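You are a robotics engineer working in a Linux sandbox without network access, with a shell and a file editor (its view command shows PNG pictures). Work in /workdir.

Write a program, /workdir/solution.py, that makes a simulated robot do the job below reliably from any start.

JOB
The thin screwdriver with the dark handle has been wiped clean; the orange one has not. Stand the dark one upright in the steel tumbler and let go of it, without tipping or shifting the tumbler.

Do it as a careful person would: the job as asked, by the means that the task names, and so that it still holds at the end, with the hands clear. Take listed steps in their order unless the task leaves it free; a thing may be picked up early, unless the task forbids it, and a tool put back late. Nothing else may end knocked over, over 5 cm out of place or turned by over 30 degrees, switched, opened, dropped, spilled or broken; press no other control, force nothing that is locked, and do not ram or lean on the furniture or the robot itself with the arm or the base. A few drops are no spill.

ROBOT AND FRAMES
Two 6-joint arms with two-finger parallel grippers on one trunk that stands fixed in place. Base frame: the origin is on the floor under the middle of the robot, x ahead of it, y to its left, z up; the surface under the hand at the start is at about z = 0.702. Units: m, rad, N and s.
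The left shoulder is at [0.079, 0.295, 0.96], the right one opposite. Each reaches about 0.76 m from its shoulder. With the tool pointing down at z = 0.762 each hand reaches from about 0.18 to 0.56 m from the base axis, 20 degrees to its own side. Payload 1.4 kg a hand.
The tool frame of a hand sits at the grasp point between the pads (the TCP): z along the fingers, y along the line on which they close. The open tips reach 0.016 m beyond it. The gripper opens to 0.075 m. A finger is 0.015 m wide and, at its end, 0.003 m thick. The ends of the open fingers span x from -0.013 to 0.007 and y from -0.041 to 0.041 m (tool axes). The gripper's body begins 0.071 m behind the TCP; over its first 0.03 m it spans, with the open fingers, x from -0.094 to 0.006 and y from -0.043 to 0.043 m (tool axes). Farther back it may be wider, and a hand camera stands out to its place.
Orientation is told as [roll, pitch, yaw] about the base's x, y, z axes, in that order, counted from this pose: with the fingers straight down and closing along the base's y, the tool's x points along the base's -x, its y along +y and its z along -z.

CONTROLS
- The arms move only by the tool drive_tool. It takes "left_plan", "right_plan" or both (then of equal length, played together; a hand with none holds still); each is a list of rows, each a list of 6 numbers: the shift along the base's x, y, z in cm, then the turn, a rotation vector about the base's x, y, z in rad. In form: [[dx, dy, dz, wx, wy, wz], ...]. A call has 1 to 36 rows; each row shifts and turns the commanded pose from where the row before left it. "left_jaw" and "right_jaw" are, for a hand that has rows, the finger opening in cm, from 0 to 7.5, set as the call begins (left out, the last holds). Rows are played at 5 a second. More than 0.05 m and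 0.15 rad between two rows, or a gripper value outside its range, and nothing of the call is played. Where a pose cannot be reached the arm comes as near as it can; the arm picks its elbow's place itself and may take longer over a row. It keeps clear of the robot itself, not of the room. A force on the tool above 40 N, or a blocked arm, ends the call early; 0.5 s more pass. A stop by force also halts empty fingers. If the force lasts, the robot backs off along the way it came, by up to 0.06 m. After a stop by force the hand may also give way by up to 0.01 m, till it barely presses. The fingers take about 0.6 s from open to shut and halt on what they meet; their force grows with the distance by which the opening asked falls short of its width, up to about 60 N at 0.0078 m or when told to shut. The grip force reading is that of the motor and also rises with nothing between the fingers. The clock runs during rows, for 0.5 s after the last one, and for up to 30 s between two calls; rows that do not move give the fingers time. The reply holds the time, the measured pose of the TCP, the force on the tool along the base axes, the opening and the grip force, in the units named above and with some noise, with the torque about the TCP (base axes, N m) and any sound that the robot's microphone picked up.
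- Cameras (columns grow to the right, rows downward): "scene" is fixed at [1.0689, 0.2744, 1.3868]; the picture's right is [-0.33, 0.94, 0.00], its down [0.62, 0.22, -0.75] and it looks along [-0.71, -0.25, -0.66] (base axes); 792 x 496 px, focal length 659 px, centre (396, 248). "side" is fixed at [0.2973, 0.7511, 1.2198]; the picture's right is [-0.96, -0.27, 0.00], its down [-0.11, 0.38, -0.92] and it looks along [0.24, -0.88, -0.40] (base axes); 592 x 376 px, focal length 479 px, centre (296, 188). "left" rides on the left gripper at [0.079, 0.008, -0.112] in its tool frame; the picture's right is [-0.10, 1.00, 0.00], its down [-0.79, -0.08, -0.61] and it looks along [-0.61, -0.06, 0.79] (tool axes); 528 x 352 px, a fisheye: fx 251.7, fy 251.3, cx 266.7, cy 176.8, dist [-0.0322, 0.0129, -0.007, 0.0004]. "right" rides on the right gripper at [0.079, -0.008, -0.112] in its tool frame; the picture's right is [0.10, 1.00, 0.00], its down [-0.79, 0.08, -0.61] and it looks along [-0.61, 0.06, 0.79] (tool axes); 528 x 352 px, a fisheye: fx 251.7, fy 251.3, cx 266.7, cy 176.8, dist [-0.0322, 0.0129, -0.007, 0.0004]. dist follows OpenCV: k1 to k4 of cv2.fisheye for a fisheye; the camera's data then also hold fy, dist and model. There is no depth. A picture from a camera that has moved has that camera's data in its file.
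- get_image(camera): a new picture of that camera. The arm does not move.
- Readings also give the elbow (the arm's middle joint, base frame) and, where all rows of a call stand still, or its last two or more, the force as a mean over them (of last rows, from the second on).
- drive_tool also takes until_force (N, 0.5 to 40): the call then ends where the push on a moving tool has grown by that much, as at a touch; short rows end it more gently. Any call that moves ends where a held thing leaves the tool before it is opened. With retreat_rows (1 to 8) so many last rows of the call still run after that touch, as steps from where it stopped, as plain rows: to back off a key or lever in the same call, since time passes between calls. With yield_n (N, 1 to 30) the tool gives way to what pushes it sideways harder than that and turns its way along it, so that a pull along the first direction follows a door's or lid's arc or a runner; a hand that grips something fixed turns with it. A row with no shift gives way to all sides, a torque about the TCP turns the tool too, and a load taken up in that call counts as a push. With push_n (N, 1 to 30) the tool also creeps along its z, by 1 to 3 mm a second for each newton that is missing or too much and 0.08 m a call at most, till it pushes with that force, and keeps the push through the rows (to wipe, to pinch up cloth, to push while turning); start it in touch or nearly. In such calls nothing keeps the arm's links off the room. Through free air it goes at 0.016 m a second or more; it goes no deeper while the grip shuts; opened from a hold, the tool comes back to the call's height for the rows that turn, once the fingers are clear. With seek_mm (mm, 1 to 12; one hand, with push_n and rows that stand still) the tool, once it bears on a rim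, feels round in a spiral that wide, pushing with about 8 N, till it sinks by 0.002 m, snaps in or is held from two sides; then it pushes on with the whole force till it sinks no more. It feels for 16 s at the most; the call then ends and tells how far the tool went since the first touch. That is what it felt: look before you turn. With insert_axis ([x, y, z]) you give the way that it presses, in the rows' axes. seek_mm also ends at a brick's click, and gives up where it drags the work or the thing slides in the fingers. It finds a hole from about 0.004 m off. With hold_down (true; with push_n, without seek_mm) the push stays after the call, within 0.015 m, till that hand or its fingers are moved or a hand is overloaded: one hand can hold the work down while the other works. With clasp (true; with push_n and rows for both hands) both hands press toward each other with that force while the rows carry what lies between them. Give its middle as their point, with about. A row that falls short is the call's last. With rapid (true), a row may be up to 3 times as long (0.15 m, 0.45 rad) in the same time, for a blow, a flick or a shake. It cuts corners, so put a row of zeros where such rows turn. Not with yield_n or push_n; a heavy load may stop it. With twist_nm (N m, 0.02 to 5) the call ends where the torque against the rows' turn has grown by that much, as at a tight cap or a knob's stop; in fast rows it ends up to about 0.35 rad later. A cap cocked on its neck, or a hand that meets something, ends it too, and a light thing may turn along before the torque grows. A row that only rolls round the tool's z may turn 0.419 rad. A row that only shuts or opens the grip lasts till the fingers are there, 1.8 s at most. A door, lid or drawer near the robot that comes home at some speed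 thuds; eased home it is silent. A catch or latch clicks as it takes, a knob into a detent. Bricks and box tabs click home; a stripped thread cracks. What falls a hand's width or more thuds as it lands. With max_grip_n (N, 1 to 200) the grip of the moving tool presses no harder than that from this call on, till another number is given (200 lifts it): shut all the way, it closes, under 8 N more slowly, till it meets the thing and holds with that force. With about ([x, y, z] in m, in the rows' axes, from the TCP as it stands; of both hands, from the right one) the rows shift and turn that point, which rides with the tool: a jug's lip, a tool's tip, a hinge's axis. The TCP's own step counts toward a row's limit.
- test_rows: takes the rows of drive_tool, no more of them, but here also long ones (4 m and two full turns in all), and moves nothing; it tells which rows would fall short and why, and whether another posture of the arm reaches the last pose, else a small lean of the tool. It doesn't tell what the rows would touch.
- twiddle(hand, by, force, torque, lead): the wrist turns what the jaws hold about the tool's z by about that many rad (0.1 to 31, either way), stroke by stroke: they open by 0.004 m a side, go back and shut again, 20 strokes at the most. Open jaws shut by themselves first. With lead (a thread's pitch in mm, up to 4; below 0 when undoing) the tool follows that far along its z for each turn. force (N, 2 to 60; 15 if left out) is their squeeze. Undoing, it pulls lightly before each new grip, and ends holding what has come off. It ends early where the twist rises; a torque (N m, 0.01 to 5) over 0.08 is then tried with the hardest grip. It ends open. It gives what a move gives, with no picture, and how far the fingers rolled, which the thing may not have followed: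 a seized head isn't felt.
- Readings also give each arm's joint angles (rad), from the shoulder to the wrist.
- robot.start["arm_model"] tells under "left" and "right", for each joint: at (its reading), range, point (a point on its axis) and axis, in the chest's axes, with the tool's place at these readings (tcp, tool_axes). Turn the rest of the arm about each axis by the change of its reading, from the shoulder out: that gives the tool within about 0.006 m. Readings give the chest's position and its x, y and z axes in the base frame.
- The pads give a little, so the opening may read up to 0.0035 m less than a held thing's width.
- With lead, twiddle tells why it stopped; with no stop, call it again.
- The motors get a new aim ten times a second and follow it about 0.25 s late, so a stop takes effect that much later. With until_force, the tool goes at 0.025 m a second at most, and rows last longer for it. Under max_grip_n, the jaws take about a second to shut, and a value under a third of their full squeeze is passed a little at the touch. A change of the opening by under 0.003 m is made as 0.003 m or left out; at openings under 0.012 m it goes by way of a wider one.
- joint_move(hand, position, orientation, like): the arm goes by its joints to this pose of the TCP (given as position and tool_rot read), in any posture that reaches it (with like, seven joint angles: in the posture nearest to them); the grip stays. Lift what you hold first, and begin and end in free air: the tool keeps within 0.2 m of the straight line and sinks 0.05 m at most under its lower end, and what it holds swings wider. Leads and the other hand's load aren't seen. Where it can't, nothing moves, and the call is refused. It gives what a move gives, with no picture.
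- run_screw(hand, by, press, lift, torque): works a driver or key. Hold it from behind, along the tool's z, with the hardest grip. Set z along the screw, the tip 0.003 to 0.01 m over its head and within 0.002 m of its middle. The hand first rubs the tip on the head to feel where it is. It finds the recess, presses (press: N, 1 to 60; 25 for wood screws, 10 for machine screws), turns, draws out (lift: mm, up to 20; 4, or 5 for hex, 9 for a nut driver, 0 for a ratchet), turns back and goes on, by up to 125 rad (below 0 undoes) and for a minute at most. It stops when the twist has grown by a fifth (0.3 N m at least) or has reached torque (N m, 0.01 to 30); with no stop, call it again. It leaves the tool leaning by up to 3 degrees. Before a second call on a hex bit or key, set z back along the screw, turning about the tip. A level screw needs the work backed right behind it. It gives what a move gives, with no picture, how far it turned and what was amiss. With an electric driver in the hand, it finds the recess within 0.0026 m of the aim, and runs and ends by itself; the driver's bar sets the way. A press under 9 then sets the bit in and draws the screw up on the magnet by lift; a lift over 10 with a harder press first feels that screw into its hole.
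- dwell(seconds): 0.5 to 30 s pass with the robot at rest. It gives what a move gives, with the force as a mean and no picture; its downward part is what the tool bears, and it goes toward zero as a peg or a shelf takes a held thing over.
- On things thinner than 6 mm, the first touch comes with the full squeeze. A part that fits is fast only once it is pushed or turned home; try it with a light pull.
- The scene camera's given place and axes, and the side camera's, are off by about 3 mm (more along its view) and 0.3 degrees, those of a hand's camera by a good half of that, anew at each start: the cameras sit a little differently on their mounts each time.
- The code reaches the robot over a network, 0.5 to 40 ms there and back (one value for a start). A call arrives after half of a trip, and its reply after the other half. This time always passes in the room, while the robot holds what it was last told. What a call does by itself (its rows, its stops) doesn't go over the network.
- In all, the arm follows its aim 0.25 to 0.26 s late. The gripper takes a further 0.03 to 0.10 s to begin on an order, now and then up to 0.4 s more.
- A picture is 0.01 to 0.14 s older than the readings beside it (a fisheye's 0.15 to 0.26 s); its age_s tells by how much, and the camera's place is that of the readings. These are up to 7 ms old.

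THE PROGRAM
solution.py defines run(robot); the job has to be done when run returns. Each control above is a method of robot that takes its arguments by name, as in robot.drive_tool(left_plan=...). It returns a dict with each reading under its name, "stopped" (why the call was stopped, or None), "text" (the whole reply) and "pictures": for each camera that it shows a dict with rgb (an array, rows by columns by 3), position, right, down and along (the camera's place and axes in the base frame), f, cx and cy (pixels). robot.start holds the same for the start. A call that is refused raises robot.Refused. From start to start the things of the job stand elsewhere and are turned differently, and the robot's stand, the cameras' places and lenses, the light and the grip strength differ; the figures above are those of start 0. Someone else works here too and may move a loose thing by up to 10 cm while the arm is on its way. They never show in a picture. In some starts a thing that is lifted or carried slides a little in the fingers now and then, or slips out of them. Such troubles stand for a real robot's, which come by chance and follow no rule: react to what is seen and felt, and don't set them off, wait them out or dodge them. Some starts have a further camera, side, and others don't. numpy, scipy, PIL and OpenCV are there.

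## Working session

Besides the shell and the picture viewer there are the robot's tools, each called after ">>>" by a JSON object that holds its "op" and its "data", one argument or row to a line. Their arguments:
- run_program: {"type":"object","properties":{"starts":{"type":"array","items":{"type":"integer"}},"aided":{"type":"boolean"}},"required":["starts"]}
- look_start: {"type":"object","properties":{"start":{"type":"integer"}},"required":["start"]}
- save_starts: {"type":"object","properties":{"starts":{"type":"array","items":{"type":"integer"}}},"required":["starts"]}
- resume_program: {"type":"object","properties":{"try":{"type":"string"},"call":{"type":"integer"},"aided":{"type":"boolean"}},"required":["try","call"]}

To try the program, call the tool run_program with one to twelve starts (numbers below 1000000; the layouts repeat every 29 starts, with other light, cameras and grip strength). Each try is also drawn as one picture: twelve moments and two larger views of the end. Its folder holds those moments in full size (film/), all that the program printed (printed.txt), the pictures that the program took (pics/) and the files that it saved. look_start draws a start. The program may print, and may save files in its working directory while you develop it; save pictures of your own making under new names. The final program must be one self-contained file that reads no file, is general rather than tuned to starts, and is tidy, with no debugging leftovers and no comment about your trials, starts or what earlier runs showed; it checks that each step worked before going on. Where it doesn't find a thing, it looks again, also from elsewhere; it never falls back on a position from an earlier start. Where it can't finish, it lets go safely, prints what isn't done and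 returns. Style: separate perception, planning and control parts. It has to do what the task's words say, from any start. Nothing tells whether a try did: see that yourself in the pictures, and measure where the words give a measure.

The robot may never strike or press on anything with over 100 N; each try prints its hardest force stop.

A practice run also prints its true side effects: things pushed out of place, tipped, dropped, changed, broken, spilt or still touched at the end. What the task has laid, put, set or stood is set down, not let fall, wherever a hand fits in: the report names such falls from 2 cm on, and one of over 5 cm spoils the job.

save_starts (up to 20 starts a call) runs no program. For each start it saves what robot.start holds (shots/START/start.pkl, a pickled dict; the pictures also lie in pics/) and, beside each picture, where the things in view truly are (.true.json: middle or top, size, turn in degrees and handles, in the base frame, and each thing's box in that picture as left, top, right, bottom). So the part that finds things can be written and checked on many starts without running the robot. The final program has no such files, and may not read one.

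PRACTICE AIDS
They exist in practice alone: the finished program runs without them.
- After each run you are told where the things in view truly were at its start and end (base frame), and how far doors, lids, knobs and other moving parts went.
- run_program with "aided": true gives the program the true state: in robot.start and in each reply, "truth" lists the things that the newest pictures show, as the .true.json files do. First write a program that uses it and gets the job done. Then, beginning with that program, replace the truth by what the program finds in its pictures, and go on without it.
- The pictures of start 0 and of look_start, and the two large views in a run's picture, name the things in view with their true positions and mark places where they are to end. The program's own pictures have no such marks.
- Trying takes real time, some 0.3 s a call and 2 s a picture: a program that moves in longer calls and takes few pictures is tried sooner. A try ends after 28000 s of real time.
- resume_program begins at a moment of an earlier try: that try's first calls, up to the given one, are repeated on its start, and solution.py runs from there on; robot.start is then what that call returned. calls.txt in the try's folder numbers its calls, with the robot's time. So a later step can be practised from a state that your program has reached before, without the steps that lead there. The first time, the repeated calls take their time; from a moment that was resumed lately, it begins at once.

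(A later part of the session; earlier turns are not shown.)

```bash
cd /workdir && cat src/b_perc.py | sed -n 331,630p
```

```text
def find_driver(view, may_lie_at, centre=WORK_CENTRE, half_size=WORK_HALF_SIZE):
    """The most likely place of the dark screwdriver on the table, in one view."""
    step = 0.0014
    points = level_grid(centre, AXIS_Z, half_size, step)
    allowed = may_lie_at(points).astype(np.uint8)
    rough = best_driver_fit(colour_cues(view, points), points, step, np.radians(range(0, 360, 5)), 1, 0.7, allowed)
    step = 0.0008
    points = level_grid(rough.middle, AXIS_Z, 0.11, step)
    near = (np.linalg.norm(points - rough.middle, axis=-1) < 0.02).astype(np.uint8)
    yaws = rough.yaw + np.radians(np.arange(-6, 6.1, 0.75))
    return best_driver_fit(colour_cues(view, points), points, step, yaws, 0, 0.45, near)


def find_tumbler(view, may_stand_at, centre=WORK_CENTRE, half_size=WORK_HALF_SIZE):
    """The middle of the tumbler's rim, found as a thin bright ring, and how well the ring fits."""
    step = 0.00125
    points = level_grid(centre, RIM_Z, half_size, step)
    colours, seen = view.sample(points)
    seen = cv2.erode((seen & (view.steepness(points) > 0.15)).astype(np.float32), np.ones((9, 9)))
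    level = cv2.GaussianBlur(np.log(colours[..., 0] + 12), (0, 0), 0.7)
    slope_y, slope_x = np.gradient(level)
    strength = cv2.GaussianBlur(slope_x ** 2 + slope_y ** 2, (0, 0), 1.2) + 0.03 ** 2
    grain = [cv2.GaussianBlur(part, (0, 0), 1.2) / strength
             for part in (slope_x ** 2 - slope_y ** 2, 2 * slope_x * slope_y)]
    angles = np.linspace(0, np.pi, 24, endpoint=False)
    total, count = np.zeros_like(level), np.zeros_like(level)
    for angle in angles:
        x, y, _ = heading(angle) / step
        beside = np.maximum(shifted(level, 0.004 * x, 0.004 * y), shifted(level, -0.004 * x, -0.004 * y))
        ridge = np.clip((level - beside) / 0.3, 0, 1)
        tangent = grain[0] * float(np.cos(2 * angle)) + grain[1] * float(np.sin(2 * angle))
        evidence = 0.5 * (ridge + tangent) * seen
        for radius in (RIM_RADIUS, -RIM_RADIUS):
            total += shifted(evidence, radius * x, radius * y)
            count += shifted(seen, radius * x, radius * y)
    likeness = cv2.GaussianBlur(total / np.maximum(count, 1.4 * len(angles)), (0, 0), 0.7)
    _, score, _, (column, row) = cv2.minMaxLoc(likeness, may_stand_at(points).astype(np.uint8))
    return points[row, column], score


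def agreed_rim(sightings):
    """The rim's middle by one clear sighting, or by the best of several weaker ones that agree; or None."""
    for rim, _ in sorted(sightings, key=lambda sighting: -sighting[1]):
        if sum(max(score - 0.24, 0) for other, score in sightings if np.linalg.norm(other - rim) < 0.02) > 0.16:
            return rim
    return None


def find_orange_things(view):
    """Points on whatever orange lies on the table: the other screwdriver, to be kept clear of."""
    step = 0.002
    points = level_grid(WORK_CENTRE, AXIS_Z + 0.003, WORK_HALF_SIZE, step)
    orange = (colour_cues(view, points)[..., 2] > 0.5).astype(np.uint8)
    count, labels = cv2.connectedComponents(cv2.morphologyEx(orange, cv2.MORPH_CLOSE, np.ones((3, 3))))
    found = [np.zeros((0, 3))]
    for label in range(1, count):
        blob = points[labels == label]
        if 0.0004 < len(blob) * step ** 2 < 0.004:
            spreads, directions = np.linalg.eigh(np.cov(blob.T))
            if 0.03 < np.sqrt(12 * spreads[2]) < 0.1:
                found.append(blob.mean(0) + np.linspace(-0.06, 0.06, 7)[:, None] * directions[:, 2])
    return np.vstack(found)


class Edges:
    """How clearly a picture shows an edge at each pixel, and which way that edge runs."""

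    def __init__(self, view):
        self.view = view
        down, right = np.gradient(cv2.GaussianBlur(view.rgb.astype(np.float32), (0, 0), 0.8), axis=(0, 1))
        strongest_near = cv2.dilate((right ** 2 + down ** 2).mean(-1), np.ones((5, 5))) + 2.0 ** 2
        self.grain = [view.usable * part.mean(-1) / strongest_near
                      for part in (down ** 2 - right ** 2, -2 * right * down)]

    def support(self, lines):
        """From -1 to 1, how well edges follow each set of lines (sets by lines by points in space)."""
        pixels = self.view.project(lines)
        columns, rows = np.moveaxis(pixels[..., 1:, :] + pixels[..., :-1, :], -1, 0) / 2
        x, y = np.moveaxis(unit(np.diff(pixels, axis=-2) + 1e-9), -1, 0)
        straight, oblique = (map_coordinates(part, [rows, columns], order=1) for part in self.grain)
        return (straight * (x * x - y * y) + oblique * 2 * x * y).mean((-2, -1))


def outline(profile, origin, direction, eye):
    """The two sides of a turned shape (or of a stack of them) as seen from the eye."""
    axis = origin[..., None, :] + profile[:, :1] * direction[..., None, :]
    aside, radius = np.cross(direction[..., None, :], axis - eye), profile[:, 1:]
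    across = radius * aside / np.sqrt(np.maximum((aside ** 2).sum(-1, keepdims=True) - radius ** 2, 1e-6))
    return np.stack([axis + across, axis - across], -3)


def fit_rim(edges, guess, reach):
    """The middle of the tumbler's rim, searched for up to reach beside a guess, and how well it fits."""
    eye = edges.view.position
    away = unit((guess - eye) * [1, 1, 0])
    frame = np.array([away, np.cross(UP, away), UP])
    ring = RIM_RADIUS * heading(np.linspace(0, 2 * np.pi, 37))
    rim = guess
    for grid in ((ticks(0.009, 0.003), ticks(reach, 0.001), ticks(0.01, 0.001)),
                 (ticks(0.002, 0.001), ticks(0.001, 0.0003), ticks(0.001, 0.0003))):
        places = rim + np.stack(combinations(*grid), -1) @ frame
        walls = outline(TUMBLER_PROFILE, places, -UP, eye)
        scores = (edges.support(places[:, None, None] + ring) + edges.support(walls)) / 2
        best = np.argmax(scores - 0.06 * ((places - guess) @ away / 0.008) ** 2)
        rim = places[best]
    return rim, scores[best]


def warmer_than_flanks(view, butts, directions):
    """From -1 to 1, how much browner than what lies beside it each guess at the handle looks."""
    red, green, _ = np.moveaxis(np.log(cv2.GaussianBlur(view.rgb.astype(np.float32), (0, 0), 0.8) + 8), -1, 0)
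    warmth = np.clip(red - green, -0.05, 0.45) * view.usable

    def sampled(radius):
        profile = np.c_[np.linspace(0.005, 0.045, 9), np.full(9, radius)]
        columns, rows = np.moveaxis(view.project(outline(profile, butts, directions, view.position)), -1, 0)
        return map_coordinates(warmth, [rows, columns], order=1)

    return np.clip((sampled(0.004).min(-2) - sampled(0.011).max(-2)) / 0.08, -1, 1).mean(-1)


def stands_in_tumbler(views, rim):
    """Whether the views agree on a handle that leans on the rim, with its tip on the tumbler's floor."""
    azimuth, radius, x, y = combinations(np.radians(np.arange(0, 360, 3)), [0.029, 0.031], *[ticks(0.03, 0.006)] * 2)
    inside = np.hypot(x, y) < 0.035
    tips = np.c_[x, y, np.full(len(x), TUMBLER_FLOOR_Z - RIM_Z)][inside]
    directions = unit(tips - (radius[:, None] * heading(azimuth))[inside])
    scores = []
    for edges in map(Edges, views):
        own_rim, score = fit_rim(edges, rim, 0.008)
        if score > 0.2:
            butts = own_rim + tips - DRIVER_LENGTH * directions
            sides = outline(DRIVER_PROFILE[:11], butts, directions, edges.view.position)
            scores.append(edges.support(sides) + 0.7 * warmer_than_flanks(edges.view, butts, directions))
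    return bool(scores) and np.sum(scores, 0).max() / np.sqrt(len(scores)) > 0.8


@dataclass
class Held:
    """The screwdriver in the tool frame: the end of its handle and its direction to the tip."""
    butt: np.ndarray
    direction: np.ndarray

    @classmethod
    def of(cls, lying, tcp, tool):
        """Just gripped where it lay; the pads have drawn it into the plane between them."""
        in_plane = np.array([1.0, 0.0, 1.0])
        return cls(in_plane * ((lying.point(0.0) - tcp) @ tool), unit(in_plane * (heading(lying.yaw) @ tool)))

    @property
    def lean(self):
        """Its angle from square to the fingers, toward the way they point."""
        return np.arctan2(self.direction[2], self.direction[0])

    def point(self, from_butt):
        return self.butt + np.multiply.outer(from_butt, self.direction)

    def lying_below(self, tcp, tool):
        middle, direction = tcp + tool @ self.point(DRIVER_LENGTH / 2), tool @ self.direction
        return Lying(np.r_[middle[:2], AXIS_Z], np.arctan2(direction[1], direction[0]))


def fit_held(held, tcp, tool, own_view, other_views):
    """How the screwdriver sits in the fingers now.

    The hand's own picture shows how far it has slid; views from elsewhere show how far it has swung.
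    """
    swings = np.radians(np.arange(-30, 61, 1.5))
    slides, offsets = combinations(ticks(0.018, 0.001), ticks(0.003, 0.0005))
    pinch = -held.butt[0] / held.direction[0]
    own, others = Edges(own_view.unmasked()), [Edges(view) for view in other_views]
    nudges = np.stack(combinations(ticks(0.004, 0.0005), ticks(0.004, 0.0005), [0.0]), -1)
    fits = []
    for swing in swings:
        direction = turn(np.array([0.0, -1.0, 0.0]), swing) @ held.direction
        butts = held.point(pinch) * [1, 0, 1] + np.outer(slides - pinch, direction) + np.outer(offsets, [0, 1, 0])
        scores = own.support(outline(DRIVER_PROFILE[:-4], tcp + butts @ tool.T, tool @ direction, own_view.position))
        best = np.argmax(scores - 0.04 * np.minimum(np.abs(slides) / 0.008, 1))
        total = 0.5 * scores[best] - 0.08 * min(abs(swing) / 0.2, 1)
        for edges in others:
            origins = tcp + tool @ butts[best] + nudges @ edges.view.axes.T
            total += edges.support(outline(DRIVER_PROFILE, origins, tool @ direction, edges.view.position)).max()
        fits.append((total, Held(butts[best], direction)))
    return max(fits, key=lambda fit: fit[0])[1]


class LapTable:
    """The front edge of the raised lap table, voted for by every view of its bright top."""

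    STEP = 0.004
    NORMALS = heading(np.radians(np.arange(90, 270, 1.0)))
    OFFSETS = np.arange(-0.5, 0.1, STEP)

    def __init__(self):
        self.votes = np.zeros((len(self.NORMALS), len(self.OFFSETS) - 1), np.float32)
        self.normal, self.offset = None, None

    def add(self, view, weight=1.0):
        points = level_grid(WORK_CENTRE + [0.2, -0.1], LAP_TABLE_Z, 0.6, self.STEP)
        colours, seen = view.sample(points)
        seen &= view.steepness(points) > 0.12
        red, green, _ = np.moveaxis(colours, -1, 0)
        top = (seen & (red > 165) & (green > 175) & (green > 0.93 * red)).astype(np.uint8)
        top = cv2.morphologyEx(top, cv2.MORPH_CLOSE, np.ones((3, 3)))
        top = cv2.morphologyEx(top, cv2.MORPH_OPEN, np.ones((5, 5))).astype(np.float32)
        dark = (seen & (cv2.blur(red, (5, 5)) < 115)).astype(np.float32)
        border = (top > cv2.erode(top, np.ones((3, 3)))) & (cv2.erode(seen.astype(np.uint8), np.ones((5, 5))) > 0)
        for votes, normal in zip(self.votes, self.NORMALS):
            x, y, _ = normal / self.STEP
            facing = (border & (shifted(top, -0.012 * x, -0.012 * y) > 0.5)
                      & (shifted(top, 0.012 * x, 0.012 * y) < 0.5) & (shifted(dark, 0.07 * x, 0.07 * y) > 0.5))
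            offsets = (points[facing][:, :2] - WORK_CENTRE) @ normal[:2]
            votes += weight * self.STEP / np.abs(normal).sum() * np.histogram(offsets, self.OFFSETS)[0]
        _, length, _, (column, row) = cv2.minMaxLoc(3 * cv2.blur(cv2.blur(self.votes, (3, 1)), (1, 3)))
        if length > 0.2:
            self.normal, self.offset = self.NORMALS[row], self.OFFSETS[column] + self.STEP / 2

    @property
    def found(self):
        return self.normal is not None

    def ahead(self, points):
        """How far the points lie in front of the edge, on the robot's side."""
        if not self.found:
            return np.full(points.shape[:-1], 1.0)
        return (points[..., :2] - WORK_CENTRE) @ self.normal[:2] - self.offset


@dataclass
class World:
    """What is known of the table and the things on it, in the frame of the cloth's map."""
    cloth: ClothMap
    lap_table: LapTable
    orange: np.ndarray
    rim: np.ndarray = None
    tumbler_may_be_filled: bool = False

    DRIVER_THRESHOLD = 0.5

    @classmethod
    def seen_in(cls, scene_view):
        world = cls(ClothMap(scene_view), LapTable(), np.zeros((0, 3)))
        world.lap_table.add(scene_view, weight=2.0)
        return world

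    def extend_maps(self, view):
        self.cloth.add(view)
        self.lap_table.add(view)

    def on_table(self, points, leeway):
        return (self.cloth.depth_inside(points) > -leeway) & (self.lap_table.ahead(points) > -0.05)

    def left_of_bedding(self, points):
        """How far the points lie from the folded bedding, which is taken to begin where the bare cloth ends."""
        strip = self.cloth.bare[np.abs(self.lap_table.ahead(self.cloth.bare) - 0.08) < 0.06]
        if len(strip) < 3:
            return np.full(points.shape[:-1], 1.0)
        leftward = np.cross(self.lap_table.normal, UP)
        return points @ leftward - np.partition(strip @ leftward, 2)[2] - 0.035

    def hide_tumbler(self, view):
        return view if self.rim is None else view.without(tumbler_solid(self.rim))

    def sight_tumbler(self, views, centre=WORK_CENTRE, half_size=WORK_HALF_SIZE):
        return [find_tumbler(view, lambda points: self.on_table(points, 0.15), centre, half_size) for view in views]

    def spot_tumbler(self, views, centre=WORK_CENTRE, half_size=WORK_HALF_SIZE):
        return agreed_rim(self.sight_tumbler(views, centre, half_size))

    def spot_driver(self, views, centre=WORK_CENTRE, half_size=WORK_HALF_SIZE, not_at=()):
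        """The dark screwdriver as it lies in the view that shows it best, or None."""
        def may_lie_at(points):
            return np.all([self.on_table(points, 0.1)]
                          + [np.linalg.norm(points - place, axis=-1) > 0.03 for place in not_at], 0)

        fits = [find_driver(self.hide_tumbler(view), may_lie_at, centre, half_size) for view in views]
        lying = max(fits, key=lambda fit: fit.score)
        return lying if lying.score > self.DRIVER_THRESHOLD else None

    def follow_orange(self, views):
        """Update the orange screwdriver's place, keeping the old one where no view shows it."""
        points = np.vstack([find_orange_things(self.hide_tumbler(view)) for view in views])
        points = points[self.on_table(points, 0.15)]
        if len(points):
            self.orange = points

    def follow_things(self, views):
        """Keep up with the tumbler and the orange screwdriver, which may have been moved."""
        rim = self.spot_tumbler(views, self.rim, 0.18)
        if rim is not None and np.linalg.norm(rim - self.rim) > 0.02:
            self.rim = rim
        self.follow_orange(views)
```

```bash
cd /workdir && cat src/c_plan.py
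```

```text
# ----------------------------------------------------------------------------
# Planning
# ----------------------------------------------------------------------------

OPEN = 0.075
GRASP_OPENING = 0.04
TIGHT_OPENING = 0.028
RELEASE_OPENING = 0.06
LIFT = 0.04
HOVER = RIM_Z - TUMBLER_FLOOR_Z + 0.03
RELEASE_LEAN = np.radians(9.5)
TIP_OFFSET = 0.011
CAMERA_IN_TOOL = np.array([0.079, 0.0, -0.112])
JOINT_WEIGHTS = np.array([1.0, 1.0, 0.8, 0.5, 0.4, 0.25])


class Kinematics:
    """One arm's geometry, and a running estimate of how far it truly is from its readings."""

    JOINTS = [0, 1, 3, 4, 5, 6]
    # The posture in which every joint's axis lies along an axis of the base.
    SQUARE = np.array([0, 0, 1, 1, 1, 0]) * np.pi / 2

    def __init__(self, start, hand):
        model = start["arm_model"][hand]
        origin, chest = np.array(start["chest position"]), np.array(start["chest axes"])
        self.limits = np.array(model["range"])[self.JOINTS]
        self.at = np.array(model["at"])[self.JOINTS]
        self.points = np.array(model["point"])[self.JOINTS] @ chest + origin
        self.axes = unit(np.array(model["axis"])[self.JOINTS] @ chest)
        self.tcp = np.array(model["tcp"]) @ chest + origin
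        self.tool = Rotation.from_matrix((np.array(model["tool_axes"]) @ chest).T).as_matrix()
        self.tcp, self.tool, self.points, self.axes = self.chain(self.SQUARE)
        self.at = self.SQUARE
        # Offsets of the six joints, then the shift from the base frame to the map's frame.
        self.error = np.zeros(9)
        self.covariance = np.diag(np.array([0.015, 0.015, 0.02, 0.04, 0.04, 0.04, 0.008, 0.008, 0.005]) ** 2)

    def chain(self, joints):
        """TCP, tool axes, and each joint's point and axis, for one posture or a stack of them."""
        rotation = np.broadcast_to(np.eye(3), joints.shape[:-1] + (3, 3))
        shift = np.zeros(joints.shape[:-1] + (3,))
        points, axes = [], []
        for i, (point, axis) in enumerate(zip(self.points, self.axes)):
            points.append(rotation @ point + shift)
            axes.append(rotation @ axis)
            rotation = rotation @ turn(axis, joints[..., i] - self.at[i])
            shift = points[-1] - rotation @ point
        return rotation @ self.tcp + shift, rotation @ self.tool, np.stack(points, -2), np.stack(axes, -2)

    def forward(self, joints):
        """As chain, but where the arm truly is at these readings."""
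        tcp, tool, points, axes = self.chain(joints + self.error[:6])
        return tcp + self.error[6:], tool, points + self.error[6:], axes

    def inverse(self, tcp, tool):
        """Readings that truly bring the tool to the pose(s), elbow up; NaN where there are none."""
        base, shoulder, elbow, wrist, side, roll = self.points
        centre = roll + self.axes[5] * ((side - roll) @ self.axes[5])
        goal = tcp - self.error[6:] + tool @ (self.tool.T @ (centre - self.tcp)) - base
        azimuth = np.arctan2(goal[..., 1], goal[..., 0])
        rest = turn(UP, -azimuth) @ tool @ self.tool.T
        pitch = np.arctan2(rest[..., 0, 2], rest[..., 2, 2])
        sway = -np.arcsin(np.clip(rest[..., 1, 2], -1, 1))
        twist = np.arctan2(rest[..., 1, 0], rest[..., 1, 1])

        def planar(vector):
            return vector[2] + 1j * vector[0]

        upper, fore = planar(elbow - shoulder), planar(wrist - elbow)
        span = (goal[..., 2] + 1j * np.hypot(goal[..., 0], goal[..., 1]) - planar(shoulder - base)
                - np.exp(1j * pitch) * planar(centre - wrist))
        cosine = (abs(span) ** 2 - abs(upper) ** 2 - abs(fore) ** 2) / (2 * abs(upper * fore))
        bend = np.arccos(np.clip(cosine, -1, 1)) - np.angle(fore / upper)
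        lift = np.angle(span / (upper + np.exp(1j * bend) * fore))
        turns = np.stack([azimuth, lift, bend, wrap(pitch - lift - bend), sway, twist], -1)
        joints = self.SQUARE + turns * np.sign(self.axes.sum(1)) - self.error[:6]
        possible = (np.abs(cosine) < 0.998) & (self.slack(joints).min(-1) > 0.02)
        return np.where(possible[..., None], joints, np.nan)

    def slack(self, joints):
        return np.minimum(joints - self.limits[:, 0], self.limits[:, 1] - joints)

    def strain(self, joints):
        """A cost for postures near a joint's limit or near full stretch."""
        near_limit = (np.maximum(0.25 - self.slack(joints), 0) / 0.2) ** 2
        return near_limit.sum(-1) + (np.maximum(0.9 - joints[..., 2], 0) / 0.45) ** 2

    def learn(self, joints, true_tcp, true_tool):
        """Take in a measured pose of the tool (an iterated Kalman update)."""
        prior = self.error
        covariance = self.covariance + np.diag(np.repeat([0.008, 0.0015], [6, 3]) ** 2)
        noise = np.diag(np.repeat([0.0006, 0.002], 3) ** 2)
        for _ in range(3):
            tcp, tool, points, axes = self.forward(joints)
            slope = np.block([[np.cross(axes, tcp - points).T, np.eye(3)], [axes.T, np.zeros((3, 3))]])
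            miss = np.r_[true_tcp - tcp, rotation_vector(true_tool @ tool.T)]
            gain = covariance @ slope.T @ np.linalg.inv(slope @ covariance @ slope.T + noise)
            self.error = prior + gain @ (miss + slope @ (self.error - prior))
        self.covariance = covariance - gain @ slope @ covariance


def hand_spheres(opening, held=None):
    """Spheres (x, y, z, radius in the tool frame) round the hand and what it holds."""
    half = opening / 2
    finger = np.array([(-0.001, half + 0.002, 0.011, 0.006), (-0.006, half + 0.004, -0.008, 0.012),
                       (-0.012, half + 0.008, -0.032, 0.018), (-0.008, half + 0.01, -0.056, 0.016),
                       (-0.045, half + 0.01, -0.056, 0.017), (-0.085, half + 0.01, -0.062, 0.012),
                       (-0.016, 0.024, -0.08, 0.025), (-0.072, 0.024, -0.085, 0.026)])
    motor = [(-0.044, 0, z, 0.033) for z in (-0.11, -0.14, -0.17, -0.2)]
    camera = [(0.02, 0, -0.122, 0.012), (0.05, 0, -0.122, 0.012), (0.085, 0, -0.122, 0.022)]
    spheres = [finger, finger * [1, -1, 1, 1], motor, camera]
    if held is not None:
        spheres.append(np.c_[held.point(np.linspace(0.005, DRIVER_LENGTH, 7)), [0.008] * 4 + [0.004] * 3])
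    return np.vstack(spheres)


def arm_spheres(kinematics, joints, hand):
    """Centres and radii of spheres round the arm, then round the hand, for a stack of postures."""
    tcp, tool, points, axes = kinematics.forward(joints)
    shoulder, elbow, wrist, side = (points[:, i] for i in (1, 2, 3, 4))
    outward = axes[:, 4] * np.sign(kinematics.axes[4, 0])
    links = [shoulder + part * (elbow - shoulder) for part in (0.5, 0.75, 1)]
    links += [elbow + part * (wrist - elbow) for part in (0.2, 0.4, 0.6, 0.8, 1)] + [side + 0.022 * outward]
    centres = np.concatenate([np.stack(links, 1), tcp[:, None] + hand[:, :3] @ tool.transpose(0, 2, 1)], 1)
    return centres, np.r_[[0.05] * 7, 0.042, 0.04, hand[:, 3]]


def corner_distance(*gaps):
    """Signed distance to a box-like solid, from the gaps along directions square to one another."""
    gaps = np.stack(np.broadcast_arrays(*gaps))
    return np.linalg.norm(np.maximum(gaps, 0), axis=0) + np.minimum(gaps.max(0), 0)


@dataclass
class Space:
    """What one arm has to keep clear of."""
    kinematics: Kinematics
    world: World
    other_arm: tuple

    def gaps(self, centres):
        """Distance from each centre to the nearest obstacle other than the table, less a margin."""
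        x, y, z = np.moveaxis(centres, -1, 0)
        gaps = [corner_distance(x - 0.16, np.abs(y) - 0.43, np.abs(z - 0.838) - 0.03) - 0.012]
        if self.world.rim is not None:
            aside = np.hypot(x - self.world.rim[0], y - self.world.rim[1])
            gaps.append(corner_distance(aside - TUMBLER_RADIUS, z - RIM_Z) - 0.008)
            if self.world.tumbler_may_be_filled:
                gaps.append(corner_distance(aside - TUMBLER_RADIUS - 0.015, z - TUMBLER_FLOOR_Z - DRIVER_LENGTH))
        ahead = self.world.lap_table.ahead(centres)
        gaps.append(corner_distance(ahead - 0.025, np.abs(z - LAP_TABLE_Z + 0.018) - 0.02) - 0.008)
        gaps.append(corner_distance(ahead + 0.06, z - LAP_TABLE_Z - 0.04))
        gaps.append(corner_distance(ahead - BEDDING_AHEAD, self.world.left_of_bedding(centres), z - BEDDING_Z))
        for point in self.world.orange:
            gaps.append(np.linalg.norm(centres - point, axis=-1) - 0.014)
        if self.other_arm is not None:
            gaps.append((cdist(centres.reshape(-1, 3), self.other_arm[0]) - self.other_arm[1])
                        .min(1).reshape(z.shape) - 0.02)
        return np.min(gaps, 0)

    def clearance(self, joints, hand, at_table=False):
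        """For each posture, the room left round the arm, and a cost for reaching low over unknown ground."""
        centres, radii = arm_spheres(self.kinematics, joints, hand)
        height = centres[..., 2] - radii - TABLE_Z
        room = (self.gaps(centres) - radii).min(1)
        room = np.minimum(room, height.min(1) + (0.03 if at_table else 0.0))
        unknown = np.clip(radii - self.world.cloth.depth_inside(centres), 0, 0.05) * (height < 0.12)
        return room, 10 * unknown.max(1)

    def cost(self, joints, hand, at_table=False):
        """How awkward or tight each posture is; infinite where it cannot be taken."""
        cost = np.full(len(joints), np.inf)
        valid = np.isfinite(joints).all(1)
        if valid.any():
            room, unknown = self.clearance(joints[valid], hand, at_table)
            tight = 3 * (np.maximum(0.025 - room, 0) / 0.025) ** 2
            cost[valid] = np.where(room < 0, np.inf, self.kinematics.strain(joints[valid]) + tight + unknown)
        return cost


def joint_distance(a, b):
    return np.linalg.norm((a - b) * JOINT_WEIGHTS, axis=-1)


def plan_path(space, start, goal, opening, held=None):
    """Postures to pass through from start to goal, as short and as clear as can be found; or None."""
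    hand = hand_spheres(opening, held)
    parts = np.linspace(0, 1, 14)[:, None]
    ends, _ = space.clearance(np.array([start, goal]), hand)
    least = min(0.0, ends.min() - 0.002)
    wanted = np.clip(ends, 0.0, 0.03)
    random = np.random.default_rng(0)
    limits = space.kinematics.limits

    def rate(routes):
        legs = routes[:, :-1, None] + parts * np.diff(routes, axis=1)[:, :, None]
        joints = legs.reshape(-1, 6)
        room = space.clearance(joints, hand)[0].reshape(len(routes), -1)
        ample = np.minimum(0.03, np.minimum(wanted[0] + 0.15 * joint_distance(joints, start),
                                            wanted[1] + 0.15 * joint_distance(joints, goal)))
        cost = 60 * np.maximum(ample.reshape(room.shape) - room, 0).max(1)
        if held is not None:
            tcp, tool, _, _ = space.kinematics.forward(joints)
            over_table = space.world.cloth.depth_inside(tcp + tool @ held.point(0.05)).reshape(room.shape)
            cost += 10 * np.maximum(0.04 - over_table, 0).mean(1)
        cost += joint_distance(routes[:, 1:], routes[:, :-1]).sum(1)
        return np.where(room.min(1) < least, 100 - 100 * room.min(1), cost)

    best = start + np.linspace(0, 1, 4)[:, None] * (goal - start)
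    best_cost = rate(best[None])[0]
    for spread in (0.15, 0.4, 0.25, 0.6, 0.2, 0.1, 0.05):
        if best_cost < joint_distance(start, goal) + 0.15:
            break
        routes = np.repeat(best[None], 120, 0)
        routes[:, 1:3] += spread * (0.8 * random.normal(size=(120, 1, 6)) + 0.4 * random.normal(size=(120, 2, 6)))
        routes[:, 1:3] = np.clip(routes[:, 1:3], np.maximum(limits[:, 0] + 0.1, [-9, -9, 0.5, -9, -9, -9]),
                                 limits[:, 1] - 0.1)
        costs = rate(routes)
        if costs.min() < best_cost:
            best, best_cost = routes[costs.argmin()], costs.min()
    return best if best_cost < 100 else None


def pitched_tool(azimuth, pitch):
    """Tool axes with the fingers raised from straight down by pitch, toward the azimuth."""
    return turn(UP, azimuth) @ turn(np.array([0.0, -1.0, 0.0]), pitch) @ TOOL_DOWN


def aim_camera(tool, target, distance, slant):
    """The TCP from which the camera sees the target at this distance, slant off the tool's z."""
    sight = np.stack([-np.sin(slant), np.zeros_like(slant), np.cos(slant)], -1)
    return target - (tool @ (CAMERA_IN_TOOL + np.asarray(distance)[..., None] * sight)[..., None])[..., 0]


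def azimuth_from(kinematics, point):
    offset = point - kinematics.points[0]
    return np.arctan2(offset[1], offset[0])


def cheapest(postures, costs):
    return postures[costs.argmin()] if np.isfinite(costs.min()) else None


def survey_targets(world, first):
    """Points spread over as much of the table as the hands reach, from the first one outward."""
    targets = np.stack(combinations([0.33, 0.55, 0.75], [-0.45, -0.2, 0.05, 0.3]), -1)
    targets = np.vstack([first[:2], targets[world.on_table(targets, 0.2)]])
    order = np.argsort(np.linalg.norm(targets - first[:2], axis=1))
    return np.c_[targets[order], np.full(len(order), TABLE_Z)]


def plan_survey(space, start, target):
    """A posture above all things on the table from which the camera looks down at the target."""
    swing, pitch, distance = combinations(np.radians(np.arange(-60, 61, 20)), np.radians(np.arange(-10, 51, 10)),
                                          np.arange(0.3, 0.56, 0.04))
    tool = pitched_tool(azimuth_from(space.kinematics, target) + swing, pitch)
    tcp = aim_camera(tool, target, distance, np.full_like(pitch, np.radians(20)))
    joints = space.kinematics.inverse(tcp, tool)
    lowest = RIM_Z + 0.07 if space.world.lap_table.found else LAP_TABLE_Z + 0.04
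    cost = space.cost(joints, hand_spheres(OPEN)) + np.where(tcp[:, 2] < lowest, np.inf, 0)
    cost += 4 * np.abs(distance - 0.4) + 1.5 * np.abs(pitch) + 0.3 * np.abs(swing)
    return cheapest(joints, cost + 0.3 * np.nan_to_num(joint_distance(joints, start)))


@dataclass
class Grip:
    """A pose of the tool on the lying screwdriver, in a frame at its middle with x toward its tip."""
    tcp: np.ndarray
    tool: np.ndarray
    opening: float
    cost: float

    @classmethod
    def of(cls, lean, roll, tip_on_camera_side, from_butt, opening=GRASP_OPENING):
        """The fingers lean toward the tip by lean and are rolled about the handle by roll (degrees)."""
        tool = turn(heading(0.0), np.radians(roll)) @ pitched_tool(0.0, np.radians(lean))
        if tip_on_camera_side:
            tool = tool @ turn(UP, np.pi)
        corners = np.array(list(itertools.product((-0.005, 0.005), (-0.011, 0.011), (0.016,))))
        depth = (AXIS_Z - TABLE_Z + (corners @ tool[2]).min()) / tool[2, 2]
        tcp = (from_butt - DRIVER_LENGTH / 2) * heading(0.0) - depth * tool[:, 2]
        return cls(tcp, tool, opening, (roll / 12) ** 2)

    def pose(self, middle, yaw):
        spin = turn(UP, yaw)
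        return middle + spin @ self.tcp, spin @ self.tool

    def held(self):
        return Held(self.tool.T @ (-DRIVER_LENGTH / 2 * heading(0.0) - self.tcp), self.tool[0].copy())


# With these grips the screwdriver can be stood up: its tip ends down and the camera clear of the table.
STANDING_GRIPS = [Grip.of(lean, roll, True, 0.02) for lean in (10, 15, 20, 25, 30) for roll in (0, -10, 10)]
# These only serve to lay it down again in a better direction; the tight ones, to get it out from beside something.
LEANS = [(lean, True) for lean in range(-40, 31, 10)] + [(lean, False) for lean in range(-30, 41, 10)]
TURNING_GRIPS = [Grip.of(lean, roll, side, 0.03) for lean, side in LEANS for roll in (0, -10, 10, -20, 20)]
TIGHT_GRIPS = [Grip.of(lean, roll, side, from_butt, TIGHT_OPENING)
               for lean, side in LEANS for roll in range(-30, 31, 10) for from_butt in (0.012, 0.034, 0.064)]


def grip_cost(space, grip, middle, yaw):
    """The cost of taking this grip on screwdrivers lying at a stack of places."""
    tcp, tool = grip.pose(middle, yaw)
    hand = hand_spheres(grip.opening)
    low = space.cost(space.kinematics.inverse(tcp, tool), hand, at_table=True)
    high = space.cost(space.kinematics.inverse(tcp + LIFT * UP, tool), hand)
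    return grip.cost + np.maximum(low, high)


def plan_close_look(space, grip, lying):
    """A posture with the tool turned as for the grip, from which the whole screwdriver is seen."""
    tcp, tool = grip.pose(lying.middle, lying.yaw)
    distance, slant = combinations(np.arange(0.2, 0.31, 0.02), np.radians(np.arange(8, 37, 4)))
    places = aim_camera(tool, lying.middle, distance, slant)
    joints = space.kinematics.inverse(places, np.broadcast_to(tool, (len(places), 3, 3)))
    cost = space.cost(joints, hand_spheres(OPEN)) + 10 * np.linalg.norm(places - tcp, axis=1)
    cost += ((slant - np.radians(18)) / np.radians(10)) ** 2 + np.where(places[:, 2] < tcp[2] + LIFT, np.inf, 0)
    return cheapest(joints, cost) if np.isfinite(cost.min()) else space.kinematics.inverse(tcp + LIFT * UP, tool)


@dataclass
class Placement:
    """The tool's pose with the tip on the tumbler's floor."""
    tcp: np.ndarray
    tool: np.ndarray
    azimuth: float
    cost: float


def plan_placement(space, held):
    """Stand the tip a little off the tumbler's middle, the handle leaning that way on one finger.

    The opening finger then lowers the handle on to the rim; a free fall would kick the tip away.
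    """
    swing, side = combinations(np.radians(np.arange(-50, 51, 10)), np.radians([-110, 110]))
    azimuth = azimuth_from(space.kinematics, space.world.rim) + swing
    toward_rim = heading(azimuth + side)
    tool = pitched_tool(azimuth, np.pi / 2 - held.lean)
    wanted = unit(-UP - np.tan(RELEASE_LEAN) * toward_rim)
    tool = Rotation.from_rotvec(np.cross(tool @ held.direction, wanted)).as_matrix() @ tool
    tcp = np.r_[space.world.rim[:2], TUMBLER_FLOOR_Z] + TIP_OFFSET * toward_rim - tool @ held.point(DRIVER_LENGTH)
    hand = hand_spheres(RELEASE_OPENING)
    behind_fingers = hand[:, 2] < -0.04
    space = replace(space, world=replace(space.world, tumbler_may_be_filled=False))
    low = space.cost(space.kinematics.inverse(tcp, tool), hand[behind_fingers])
    high = space.cost(space.kinematics.inverse(tcp + HOVER * UP, tool), hand)
    cost = np.maximum(low, high) + swing ** 2 + min(((held.lean - np.radians(22)) / np.radians(15)) ** 2, 2)
    fingers = np.vstack(gripper_solids(RELEASE_OPENING)[:2])
    cost[tcp[:, 2] + (tool[:, 2] @ fingers.T).min(1) < RIM_Z + 0.003] = np.inf
    best = cost.argmin()
    return Placement(tcp[best], tool[best], azimuth[best], cost[best])


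def plan_tumbler_look(space, start, azimuth, held=None):
    """A posture facing about this azimuth from which the camera sees the rim, and cloth round it."""
    swing, pitch, distance, slant = combinations(np.radians([0, -15, 15, -30, 30]), np.radians(np.arange(15, 61, 5)),
                                                 np.arange(0.2, 0.41, 0.025), np.radians([10, 14, 18, 22, 26]))
    tool = pitched_tool(azimuth + swing, pitch)
    tcp = aim_camera(tool, space.world.rim, distance, slant)
    joints = space.kinematics.inverse(tcp, tool)
    hand = hand_spheres(RELEASE_OPENING if held is None else 2 * HANDLE_RADIUS, held)
    cost = space.cost(joints, hand) + 8 * distance + 2 * np.abs(swing)
    cost += ((pitch - np.radians(42)) / np.radians(15)) ** 2 + ((pitch + slant - np.radians(55)) / np.radians(15)) ** 2
    cost += 40 * np.maximum(RIM_Z + 0.02 - (tcp[:, 2:] + tool[:, 2] @ hand[:, :3].T).min(1), 0)
    return cheapest(joints, cost + 0.1 * np.nan_to_num(joint_distance(joints, start)))


@dataclass
class Pick:
    """Which hand takes the screwdriver and how, and whether only to lay it down in a better way."""
    hand: str
    grip: Grip
    cost: float
    to_turn: bool = False


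def standing_picks(spaces):
    """The hands and grips that can stand the screwdriver in the tumbler, with the cost of that."""
    picks = [Pick(hand, grip, plan_placement(space, grip.held()).cost)
             for hand, space in spaces.items() for grip in STANDING_GRIPS]
    return [pick for pick in picks if np.isfinite(pick.cost)]


def resting_places(spaces, near):
    """Places and directions in which the screwdriver may be laid, with the cost of going on from each."""
    space = replace(spaces[HANDS[0]], other_arm=None)
    grid = level_grid(WORK_CENTRE, AXIS_Z, 0.4, 0.04).reshape(-1, 3)
    grid = grid[space.world.cloth.depth_inside(grid) > 0.03]
    index, yaws = combinations(np.arange(len(grid)), np.radians(np.arange(0, 360, 15)))
    along = grid[index, None] + np.linspace(-0.07, 0.07, 5)[:, None] * heading(yaws)[:, None]
    room = np.minimum(space.gaps(along), space.world.cloth.depth_inside(along)).min(1)
    room = np.minimum(room, space.world.lap_table.ahead(along).min(1) - 0.05)
    middles, yaws, room = grid[index][room > 0.015], yaws[room > 0.015], room[room > 0.015]
    onward = np.full(len(middles), 20.0)
    for pick in standing_picks(spaces):
        if pick.grip.cost == 0:
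            onward = np.minimum(onward, pick.cost + grip_cost(spaces[pick.hand], pick.grip, middles, yaws))
    onward += 2 * (np.maximum(0.06 - room, 0) / 0.045) ** 2
    onward += 3 * np.linalg.norm(middles - near.middle, axis=1) + 0.2 * np.abs(wrap(yaws - near.yaw))
    return middles, yaws, onward


def plan_lay_down(spaces, pick, near):
    """Where the hand had best lay down the screwdriver that it holds, or None."""
    middles, yaws, onward = resting_places(spaces, near)
    costs = onward + grip_cost(spaces[pick.hand], pick.grip, middles, yaws)
    return Lying(middles[costs.argmin()], yaws[costs.argmin()]) if np.isfinite(costs).any() else None


def cost_here(spaces, pick, lying):
    return grip_cost(spaces[pick.hand], pick.grip, lying.middle[None], np.array([lying.yaw]))[0]


def turning_picks(spaces, lying, grips):
    """The likeliest of these grips for laying the screwdriver elsewhere, with the cost of the whole way on."""
    middles, yaws, onward = resting_places(spaces, lying)
    picks = [Pick(hand, grip, 2 * (1 + grip.tool[2, 2]), True) for hand in spaces for grip in grips]
    picks = [replace(pick, cost=pick.cost + cost_here(spaces, pick, lying)) for pick in picks]
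    for pick in sorted(picks, key=lambda pick: pick.cost)[:14]:
        rest = np.min(onward + grip_cost(spaces[pick.hand], pick.grip, middles, yaws), initial=np.inf)
        yield replace(pick, cost=pick.cost + rest)


def plan_pick(spaces, lying, turning_cost):
    """The best way to go on: a grip that lets it be stood up, or else one to lay it better first; or None."""
    standing = standing_picks(spaces)
    if not standing:
        return None
    best = min((replace(pick, cost=pick.cost + cost_here(spaces, pick, lying)) for pick in standing),
               key=lambda pick: pick.cost)
    least = min(pick.cost for pick in standing)
    for grips, extra in ((TURNING_GRIPS, turning_cost), (TIGHT_GRIPS, turning_cost + 4)):
        if best.cost > least + extra:
            picks = [replace(pick, cost=pick.cost + extra) for pick in turning_picks(spaces, lying, grips)]
            best = min([best] + picks, key=lambda pick: pick.cost)
    return best if np.isfinite(best.cost) else None


def plan_park(space, start, eyes):
    """A posture out to the arm's own side, high above the table and out of the fixed cameras' way."""
    side = np.sign(space.kinematics.points[0, 1])
    azimuth, radius, z = combinations(side * np.radians([20, 35, 50]), [0.2, 0.25], [1.03, 1.08, 1.13])
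    tcp = space.kinematics.points[0] * [1, 1, 0] + radius[:, None] * heading(azimuth) + z[:, None] * UP
    joints = space.kinematics.inverse(tcp, pitched_tool(azimuth, np.radians(15)))
    cost = space.cost(joints, hand_spheres(OPEN)) + np.abs(side * azimuth - np.radians(35))
    centres, radii = arm_spheres(space.kinematics, np.nan_to_num(joints), hand_spheres(OPEN))
    target = np.r_[WORK_CENTRE, RIM_Z] if space.world.rim is None else space.world.rim
    for eye in eyes:
        aside = np.linalg.norm(np.cross(centres - eye, unit(target - eye)), axis=-1) - radii
        cost += 8 * np.clip(0.05 - aside.min(1), 0, 0.08)
    return cheapest(joints, cost + 0.1 * np.nan_to_num(joint_distance(joints, start)))
```

>>> {"op": "run_program", "data": {
  "starts": [5012,5013,5014,5015,5016,5017,5018,5019,5020,5021,5022,5023]
}}

```text
start 5012: the program ran to its end; ended at 134 s after 85 calls; force stops 0; side effects: none; picture: runs/024_start5012/film.png
truly, at the start (base frame, m): thin screwdriver middle [0.3, -0.224, 0.709], turned 176.0 degrees; steel tumbler middle [0.671, -0.176, 0.752], turned -129.0 degrees; short screwdriver middle [0.508, -0.044, 0.711], turned -135.0 degrees; large screwdriver middle [0.747, -0.442, 0.955], turned 51.0 degrees
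truly, at the end (base frame, m): thin screwdriver middle [0.663, -0.174, 0.77], turned -34.0 degrees; steel tumbler middle [0.671, -0.176, 0.752], turned -129.0 degrees
Done: the dark screwdriver stands in the tumbler.

start 5013: the program ran to its end; ended at 140 s after 88 calls; force stops 0; side effects: none; picture: runs/024_start5013/film.png
truly, at the start (base frame, m): thin screwdriver middle [0.476, 0.026, 0.709], turned 54.0 degrees; steel tumbler middle [0.701, 0.004, 0.752], turned 92.0 degrees; short screwdriver middle [0.573, 0.163, 0.711], turned -135.0 degrees; large screwdriver middle [0.676, -0.372, 0.955], turned 51.0 degrees
truly, at the end (base frame, m): thin screwdriver middle [0.679, -0.002, 0.778], turned 22.0 degrees; steel tumbler middle [0.701, 0.004, 0.752], turned 92.0 degrees; large screwdriver middle [0.676, -0.372, 0.955], turned 51.0 degrees; folded quilt middle [0.195, -0.759, 0.797], its own corners [[-0.12, -0.725, 0.789], [-0.119, -0.727, 0.805], [0.226, -1.074, 0.801], [0.225, -1.074, 0.789]], 50% lying open; folded bedspread middle [0.193, -0.756, 0.769], turned -135.0 degrees; folded blanket middle [0.19, -0.742, 0.728], turned -135.0 degrees; tape roll middle [0.698, -0.513, 0.966], turned -135.0 degrees
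Done: the dark screwdriver stands in the tumbler.

start 5014: the program ran to its end; ended at 211 s after 147 calls; force stops 0; side effects: none; picture: runs/024_start5014/film.png
truly, at the start (base frame, m): thin screwdriver middle [0.526, -0.03, 0.709], turned -20.0 degrees; steel tumbler middle [0.711, 0.114, 0.752], turned 68.0 degrees; folded quilt middle [0.265, -0.759, 0.797], its own corners [[-0.05, -0.725, 0.789], [-0.048, -0.727, 0.805], [0.296, -1.074, 0.801], [0.296, -1.074, 0.789]], 50% lying open; folded bedspread middle [0.264, -0.756, 0.769], turned -135.0 degrees; folded blanket middle [0.261, -0.742, 0.728], turned -135.0 degrees; large screwdriver middle [0.747, -0.372, 0.955], turned 51.0 degrees
truly, at the end (base frame, m): thin screwdriver middle [0.692, 0.1, 0.778], turned 30.0 degrees; steel tumbler middle [0.711, 0.114, 0.752], turned 68.0 degrees; folded quilt middle [0.265, -0.759, 0.797], its own corners [[-0.05, -0.725, 0.789], [-0.048, -0.727, 0.805], [0.296, -1.074, 0.801], [0.296, -1.074, 0.789]], 50% lying open; folded bedspread middle [0.264, -0.756, 0.769], turned -135.0 degrees; folded blanket middle [0.261, -0.742, 0.728], turned -135.0 degrees
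Done: the dark screwdriver stands in the tumbler.

start 5015: the program ran to its end; ended at 136 s after 84 calls; force stops 0; side effects: none; picture: runs/024_start5015/film.png
truly, at the start (base frame, m): thin screwdriver middle [0.43, -0.037, 0.709], turned -58.0 degrees; steel tumbler middle [0.576, 0.047, 0.752], turned 128.0 degrees; short screwdriver middle [0.504, 0.094, 0.711], turned -135.0 degrees; large screwdriver middle [0.676, -0.372, 0.955], turned 51.0 degrees
truly, at the end (base frame, m): thin screwdriver middle [0.577, 0.024, 0.778], turned 80.0 degrees; steel tumbler middle [0.576, 0.047, 0.752], turned 128.0 degrees; large screwdriver middle [0.676, -0.372, 0.955], turned 51.0 degrees; folded quilt middle [0.195, -0.759, 0.797], its own corners [[-0.12, -0.725, 0.789], [-0.119, -0.727, 0.805], [0.226, -1.074, 0.801], [0.225, -1.074, 0.789]], 50% lying open; folded bedspread middle [0.193, -0.756, 0.769], turned -135.0 degrees; folded blanket middle [0.19, -0.742, 0.728], turned -135.0 degrees
Done: the dark screwdriver stands in the tumbler.

start 5016: the program ran to its end; ended at 193 s after 137 calls; force stops 0; side effects: none; picture: runs/024_start5016/film.png
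truly, at the start (base frame, m): thin screwdriver middle [0.278, -0.268, 0.709], turned 65.0 degrees; steel tumbler middle [0.46, -0.196, 0.752], turned -64.0 degrees; short screwdriver middle [0.421, 0.011, 0.711], turned -135.0 degrees; large screwdriver middle [0.676, -0.372, 0.955], turned 51.0 degrees
truly, at the end (base frame, m): thin screwdriver middle [0.439, -0.185, 0.778], turned -26.0 degrees; steel tumbler middle [0.46, -0.196, 0.752], turned -64.0 degrees; large screwdriver middle [0.676, -0.372, 0.955], turned 51.0 degrees; folded quilt middle [0.195, -0.759, 0.797], its own corners [[-0.12, -0.725, 0.789], [-0.119, -0.727, 0.805], [0.226, -1.074, 0.801], [0.225, -1.074, 0.789]], 50% lying open; folded bedspread middle [0.193, -0.756, 0.769], turned -135.0 degrees; folded blanket middle [0.19, -0.742, 0.728], turned -135.0 degrees; tape roll middle [0.698, -0.513, 0.966], turned -135.0 degrees
Done: the dark screwdriver stands in the tumbler.

start 5017: the program ran to its end; ended at 135 s after 84 calls; force stops 0; side effects: none; picture: runs/024_start5017/film.png
truly, at the start (base frame, m): thin screwdriver middle [0.535, 0.166, 0.709], turned 41.0 degrees; steel tumbler middle [0.74, 0.034, 0.752], turned 122.0 degrees
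truly, at the end (base frame, m): thin screwdriver middle [0.717, 0.025, 0.778], turned 18.0 degrees; steel tumbler middle [0.74, 0.034, 0.752], turned 122.0 degrees; folded quilt middle [0.266, -0.759, 0.797], its own corners [[-0.049, -0.725, 0.789], [-0.048, -0.727, 0.805], [0.296, -1.074, 0.801], [0.296, -1.074, 0.789]], 50% lying open; folded bedspread middle [0.264, -0.756, 0.769], turned -135.0 degrees; folded blanket middle [0.261, -0.742, 0.728], turned -135.0 degrees
Done: the dark screwdriver stands in the tumbler.

start 5018: the program ran to its end; ended at 203 s after 140 calls; force stops 0; side effects: none; picture: runs/024_start5018/film.png
truly, at the start (base frame, m): thin screwdriver middle [0.566, -0.183, 0.709], turned -160.0 degrees; steel tumbler middle [0.658, -0.003, 0.752], turned 24.0 degrees; folded quilt middle [0.266, -0.759, 0.797], its own corners [[-0.049, -0.725, 0.789], [-0.048, -0.727, 0.805], [0.296, -1.074, 0.801], [0.296, -1.074, 0.789]], 50% lying open; folded bedspread middle [0.264, -0.756, 0.769], turned -135.0 degrees; folded blanket middle [0.261, -0.742, 0.728], turned -135.0 degrees; short screwdriver middle [0.53, 0.05, 0.711], turned -135.0 degrees
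truly, at the end (base frame, m): thin screwdriver middle [0.652, -0.026, 0.778], turned 65.0 degrees; steel tumbler middle [0.658, -0.003, 0.752], turned 24.0 degrees; folded quilt middle [0.266, -0.759, 0.797], its own corners [[-0.049, -0.725, 0.789], [-0.048, -0.727, 0.805], [0.296, -1.074, 0.801], [0.296, -1.074, 0.789]], 50% lying open; folded bedspread middle [0.264, -0.756, 0.769], turned -135.0 degrees; folded blanket middle [0.261, -0.742, 0.728], turned -135.0 degrees; large screwdriver middle [0.747, -0.372, 0.955], turned 51.0 degrees
Done: the dark screwdriver stands in the tumbler.

start 5019: the program ran to its end; ended at 138 s after 86 calls; force stops 0; side effects: none; picture: runs/024_start5019/film.png
truly, at the start (base frame, m): thin screwdriver middle [0.322, -0.133, 0.709], turned 99.0 degrees; steel tumbler middle [0.64, -0.023, 0.752], turned 166.0 degrees; short screwdriver middle [0.463, -0.018, 0.711], turned -135.0 degrees
truly, at the end (base frame, m): thin screwdriver middle [0.633, -0.045, 0.778], turned 57.0 degrees; steel tumbler middle [0.64, -0.023, 0.752], turned 166.0 degrees; folded quilt middle [0.266, -0.759, 0.797], its own corners [[-0.049, -0.725, 0.789], [-0.048, -0.727, 0.805], [0.296, -1.074, 0.801], [0.296, -1.074, 0.789]], 50% lying open; folded bedspread middle [0.264, -0.756, 0.769], turned -135.0 degrees; folded blanket middle [0.261, -0.742, 0.728], turned -135.0 degrees
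Done: the dark screwdriver stands in the tumbler.

start 5020: the program ran to its end; ended at 140 s after 85 calls; force stops 0; side effects: none; picture: runs/024_start5020/film.png
truly, at the start (base frame, m): thin screwdriver middle [0.545, -0.042, 0.709], turned -27.0 degrees; steel tumbler middle [0.662, -0.014, 0.752], turned 162.0 degrees
truly, at the end (base frame, m): thin screwdriver middle [0.657, -0.037, 0.778], turned 67.0 degrees; steel tumbler middle [0.662, -0.014, 0.752], turned 162.0 degrees; folded quilt middle [0.336, -0.759, 0.797], its own corners [[0.021, -0.725, 0.789], [0.023, -0.727, 0.805], [0.367, -1.074, 0.801], [0.367, -1.074, 0.789]], 50% lying open; folded bedspread middle [0.335, -0.756, 0.769], turned -135.0 degrees; folded blanket middle [0.332, -0.742, 0.728], turned -135.0 degrees
Done: the dark screwdriver stands in the tumbler.

start 5021: the program ran to its end; ended at 200 s after 143 calls; force stops 0; side effects: none; picture: runs/024_start5021/film.png
truly, at the start (base frame, m): thin screwdriver middle [0.599, -0.203, 0.709], turned -32.0 degrees; steel tumbler middle [0.732, 0.036, 0.752], turned -44.0 degrees
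truly, at the end (base frame, m): thin screwdriver middle [0.725, 0.014, 0.778], turned 75.0 degrees; steel tumbler middle [0.732, 0.036, 0.752], turned -44.0 degrees
Done: the dark screwdriver stands in the tumbler.

start 5022: the program ran to its end; ended at 193 s after 139 calls; force stops 0; side effects: none; picture: runs/024_start5022/film.png
truly, at the start (base frame, m): thin screwdriver middle [0.338, -0.178, 0.709], turned 133.0 degrees; steel tumbler middle [0.561, -0.081, 0.752], turned 48.0 degrees; large screwdriver middle [0.711, -0.336, 0.955], turned 51.0 degrees; short screwdriver middle [0.495, 0.085, 0.711], turned -135.0 degrees; studded bracket middle [0.761, -0.323, 0.956], turned -132.0 degrees
truly, at the end (base frame, m): thin screwdriver middle [0.539, -0.072, 0.778], turned -10.0 degrees; steel tumbler middle [0.561, -0.081, 0.752], turned 48.0 degrees; folded quilt middle [0.23, -0.723, 0.797], its own corners [[-0.085, -0.69, 0.789], [-0.084, -0.692, 0.805], [0.261, -1.038, 0.801], [0.261, -1.039, 0.789]], 50% lying open; folded bedspread middle [0.229, -0.721, 0.769], turned -135.0 degrees; folded blanket middle [0.226, -0.706, 0.728], turned -135.0 degrees; large screwdriver middle [0.711, -0.336, 0.955], turned 51.0 degrees
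Done: the dark screwdriver stands in the tumbler.

start 5023: the program ran to its end; ended at 219 s after 152 calls; force stops 0; side effects: none; picture: runs/024_start5023/film.png
truly, at the start (base frame, m): thin screwdriver middle [0.509, -0.087, 0.709], turned 95.0 degrees; steel tumbler middle [0.619, 0.103, 0.752], turned -143.0 degrees; short screwdriver middle [0.484, 0.074, 0.711], turned -135.0 degrees; large screwdriver middle [0.711, -0.336, 0.955], turned 51.0 degrees
truly, at the end (base frame, m): thin screwdriver middle [0.62, 0.093, 0.771], turned 55.0 degrees; steel tumbler middle [0.619, 0.103, 0.752], turned -143.0 degrees; folded quilt middle [0.23, -0.723, 0.797], its own corners [[-0.085, -0.69, 0.789], [-0.083, -0.692, 0.805], [0.261, -1.038, 0.801], [0.261, -1.039, 0.789]], 50% lying open; folded bedspread middle [0.229, -0.721, 0.769], turned -135.0 degrees; folded blanket middle [0.226, -0.706, 0.728], turned -135.0 degrees
Done: the dark screwdriver stands in the tumbler.
```

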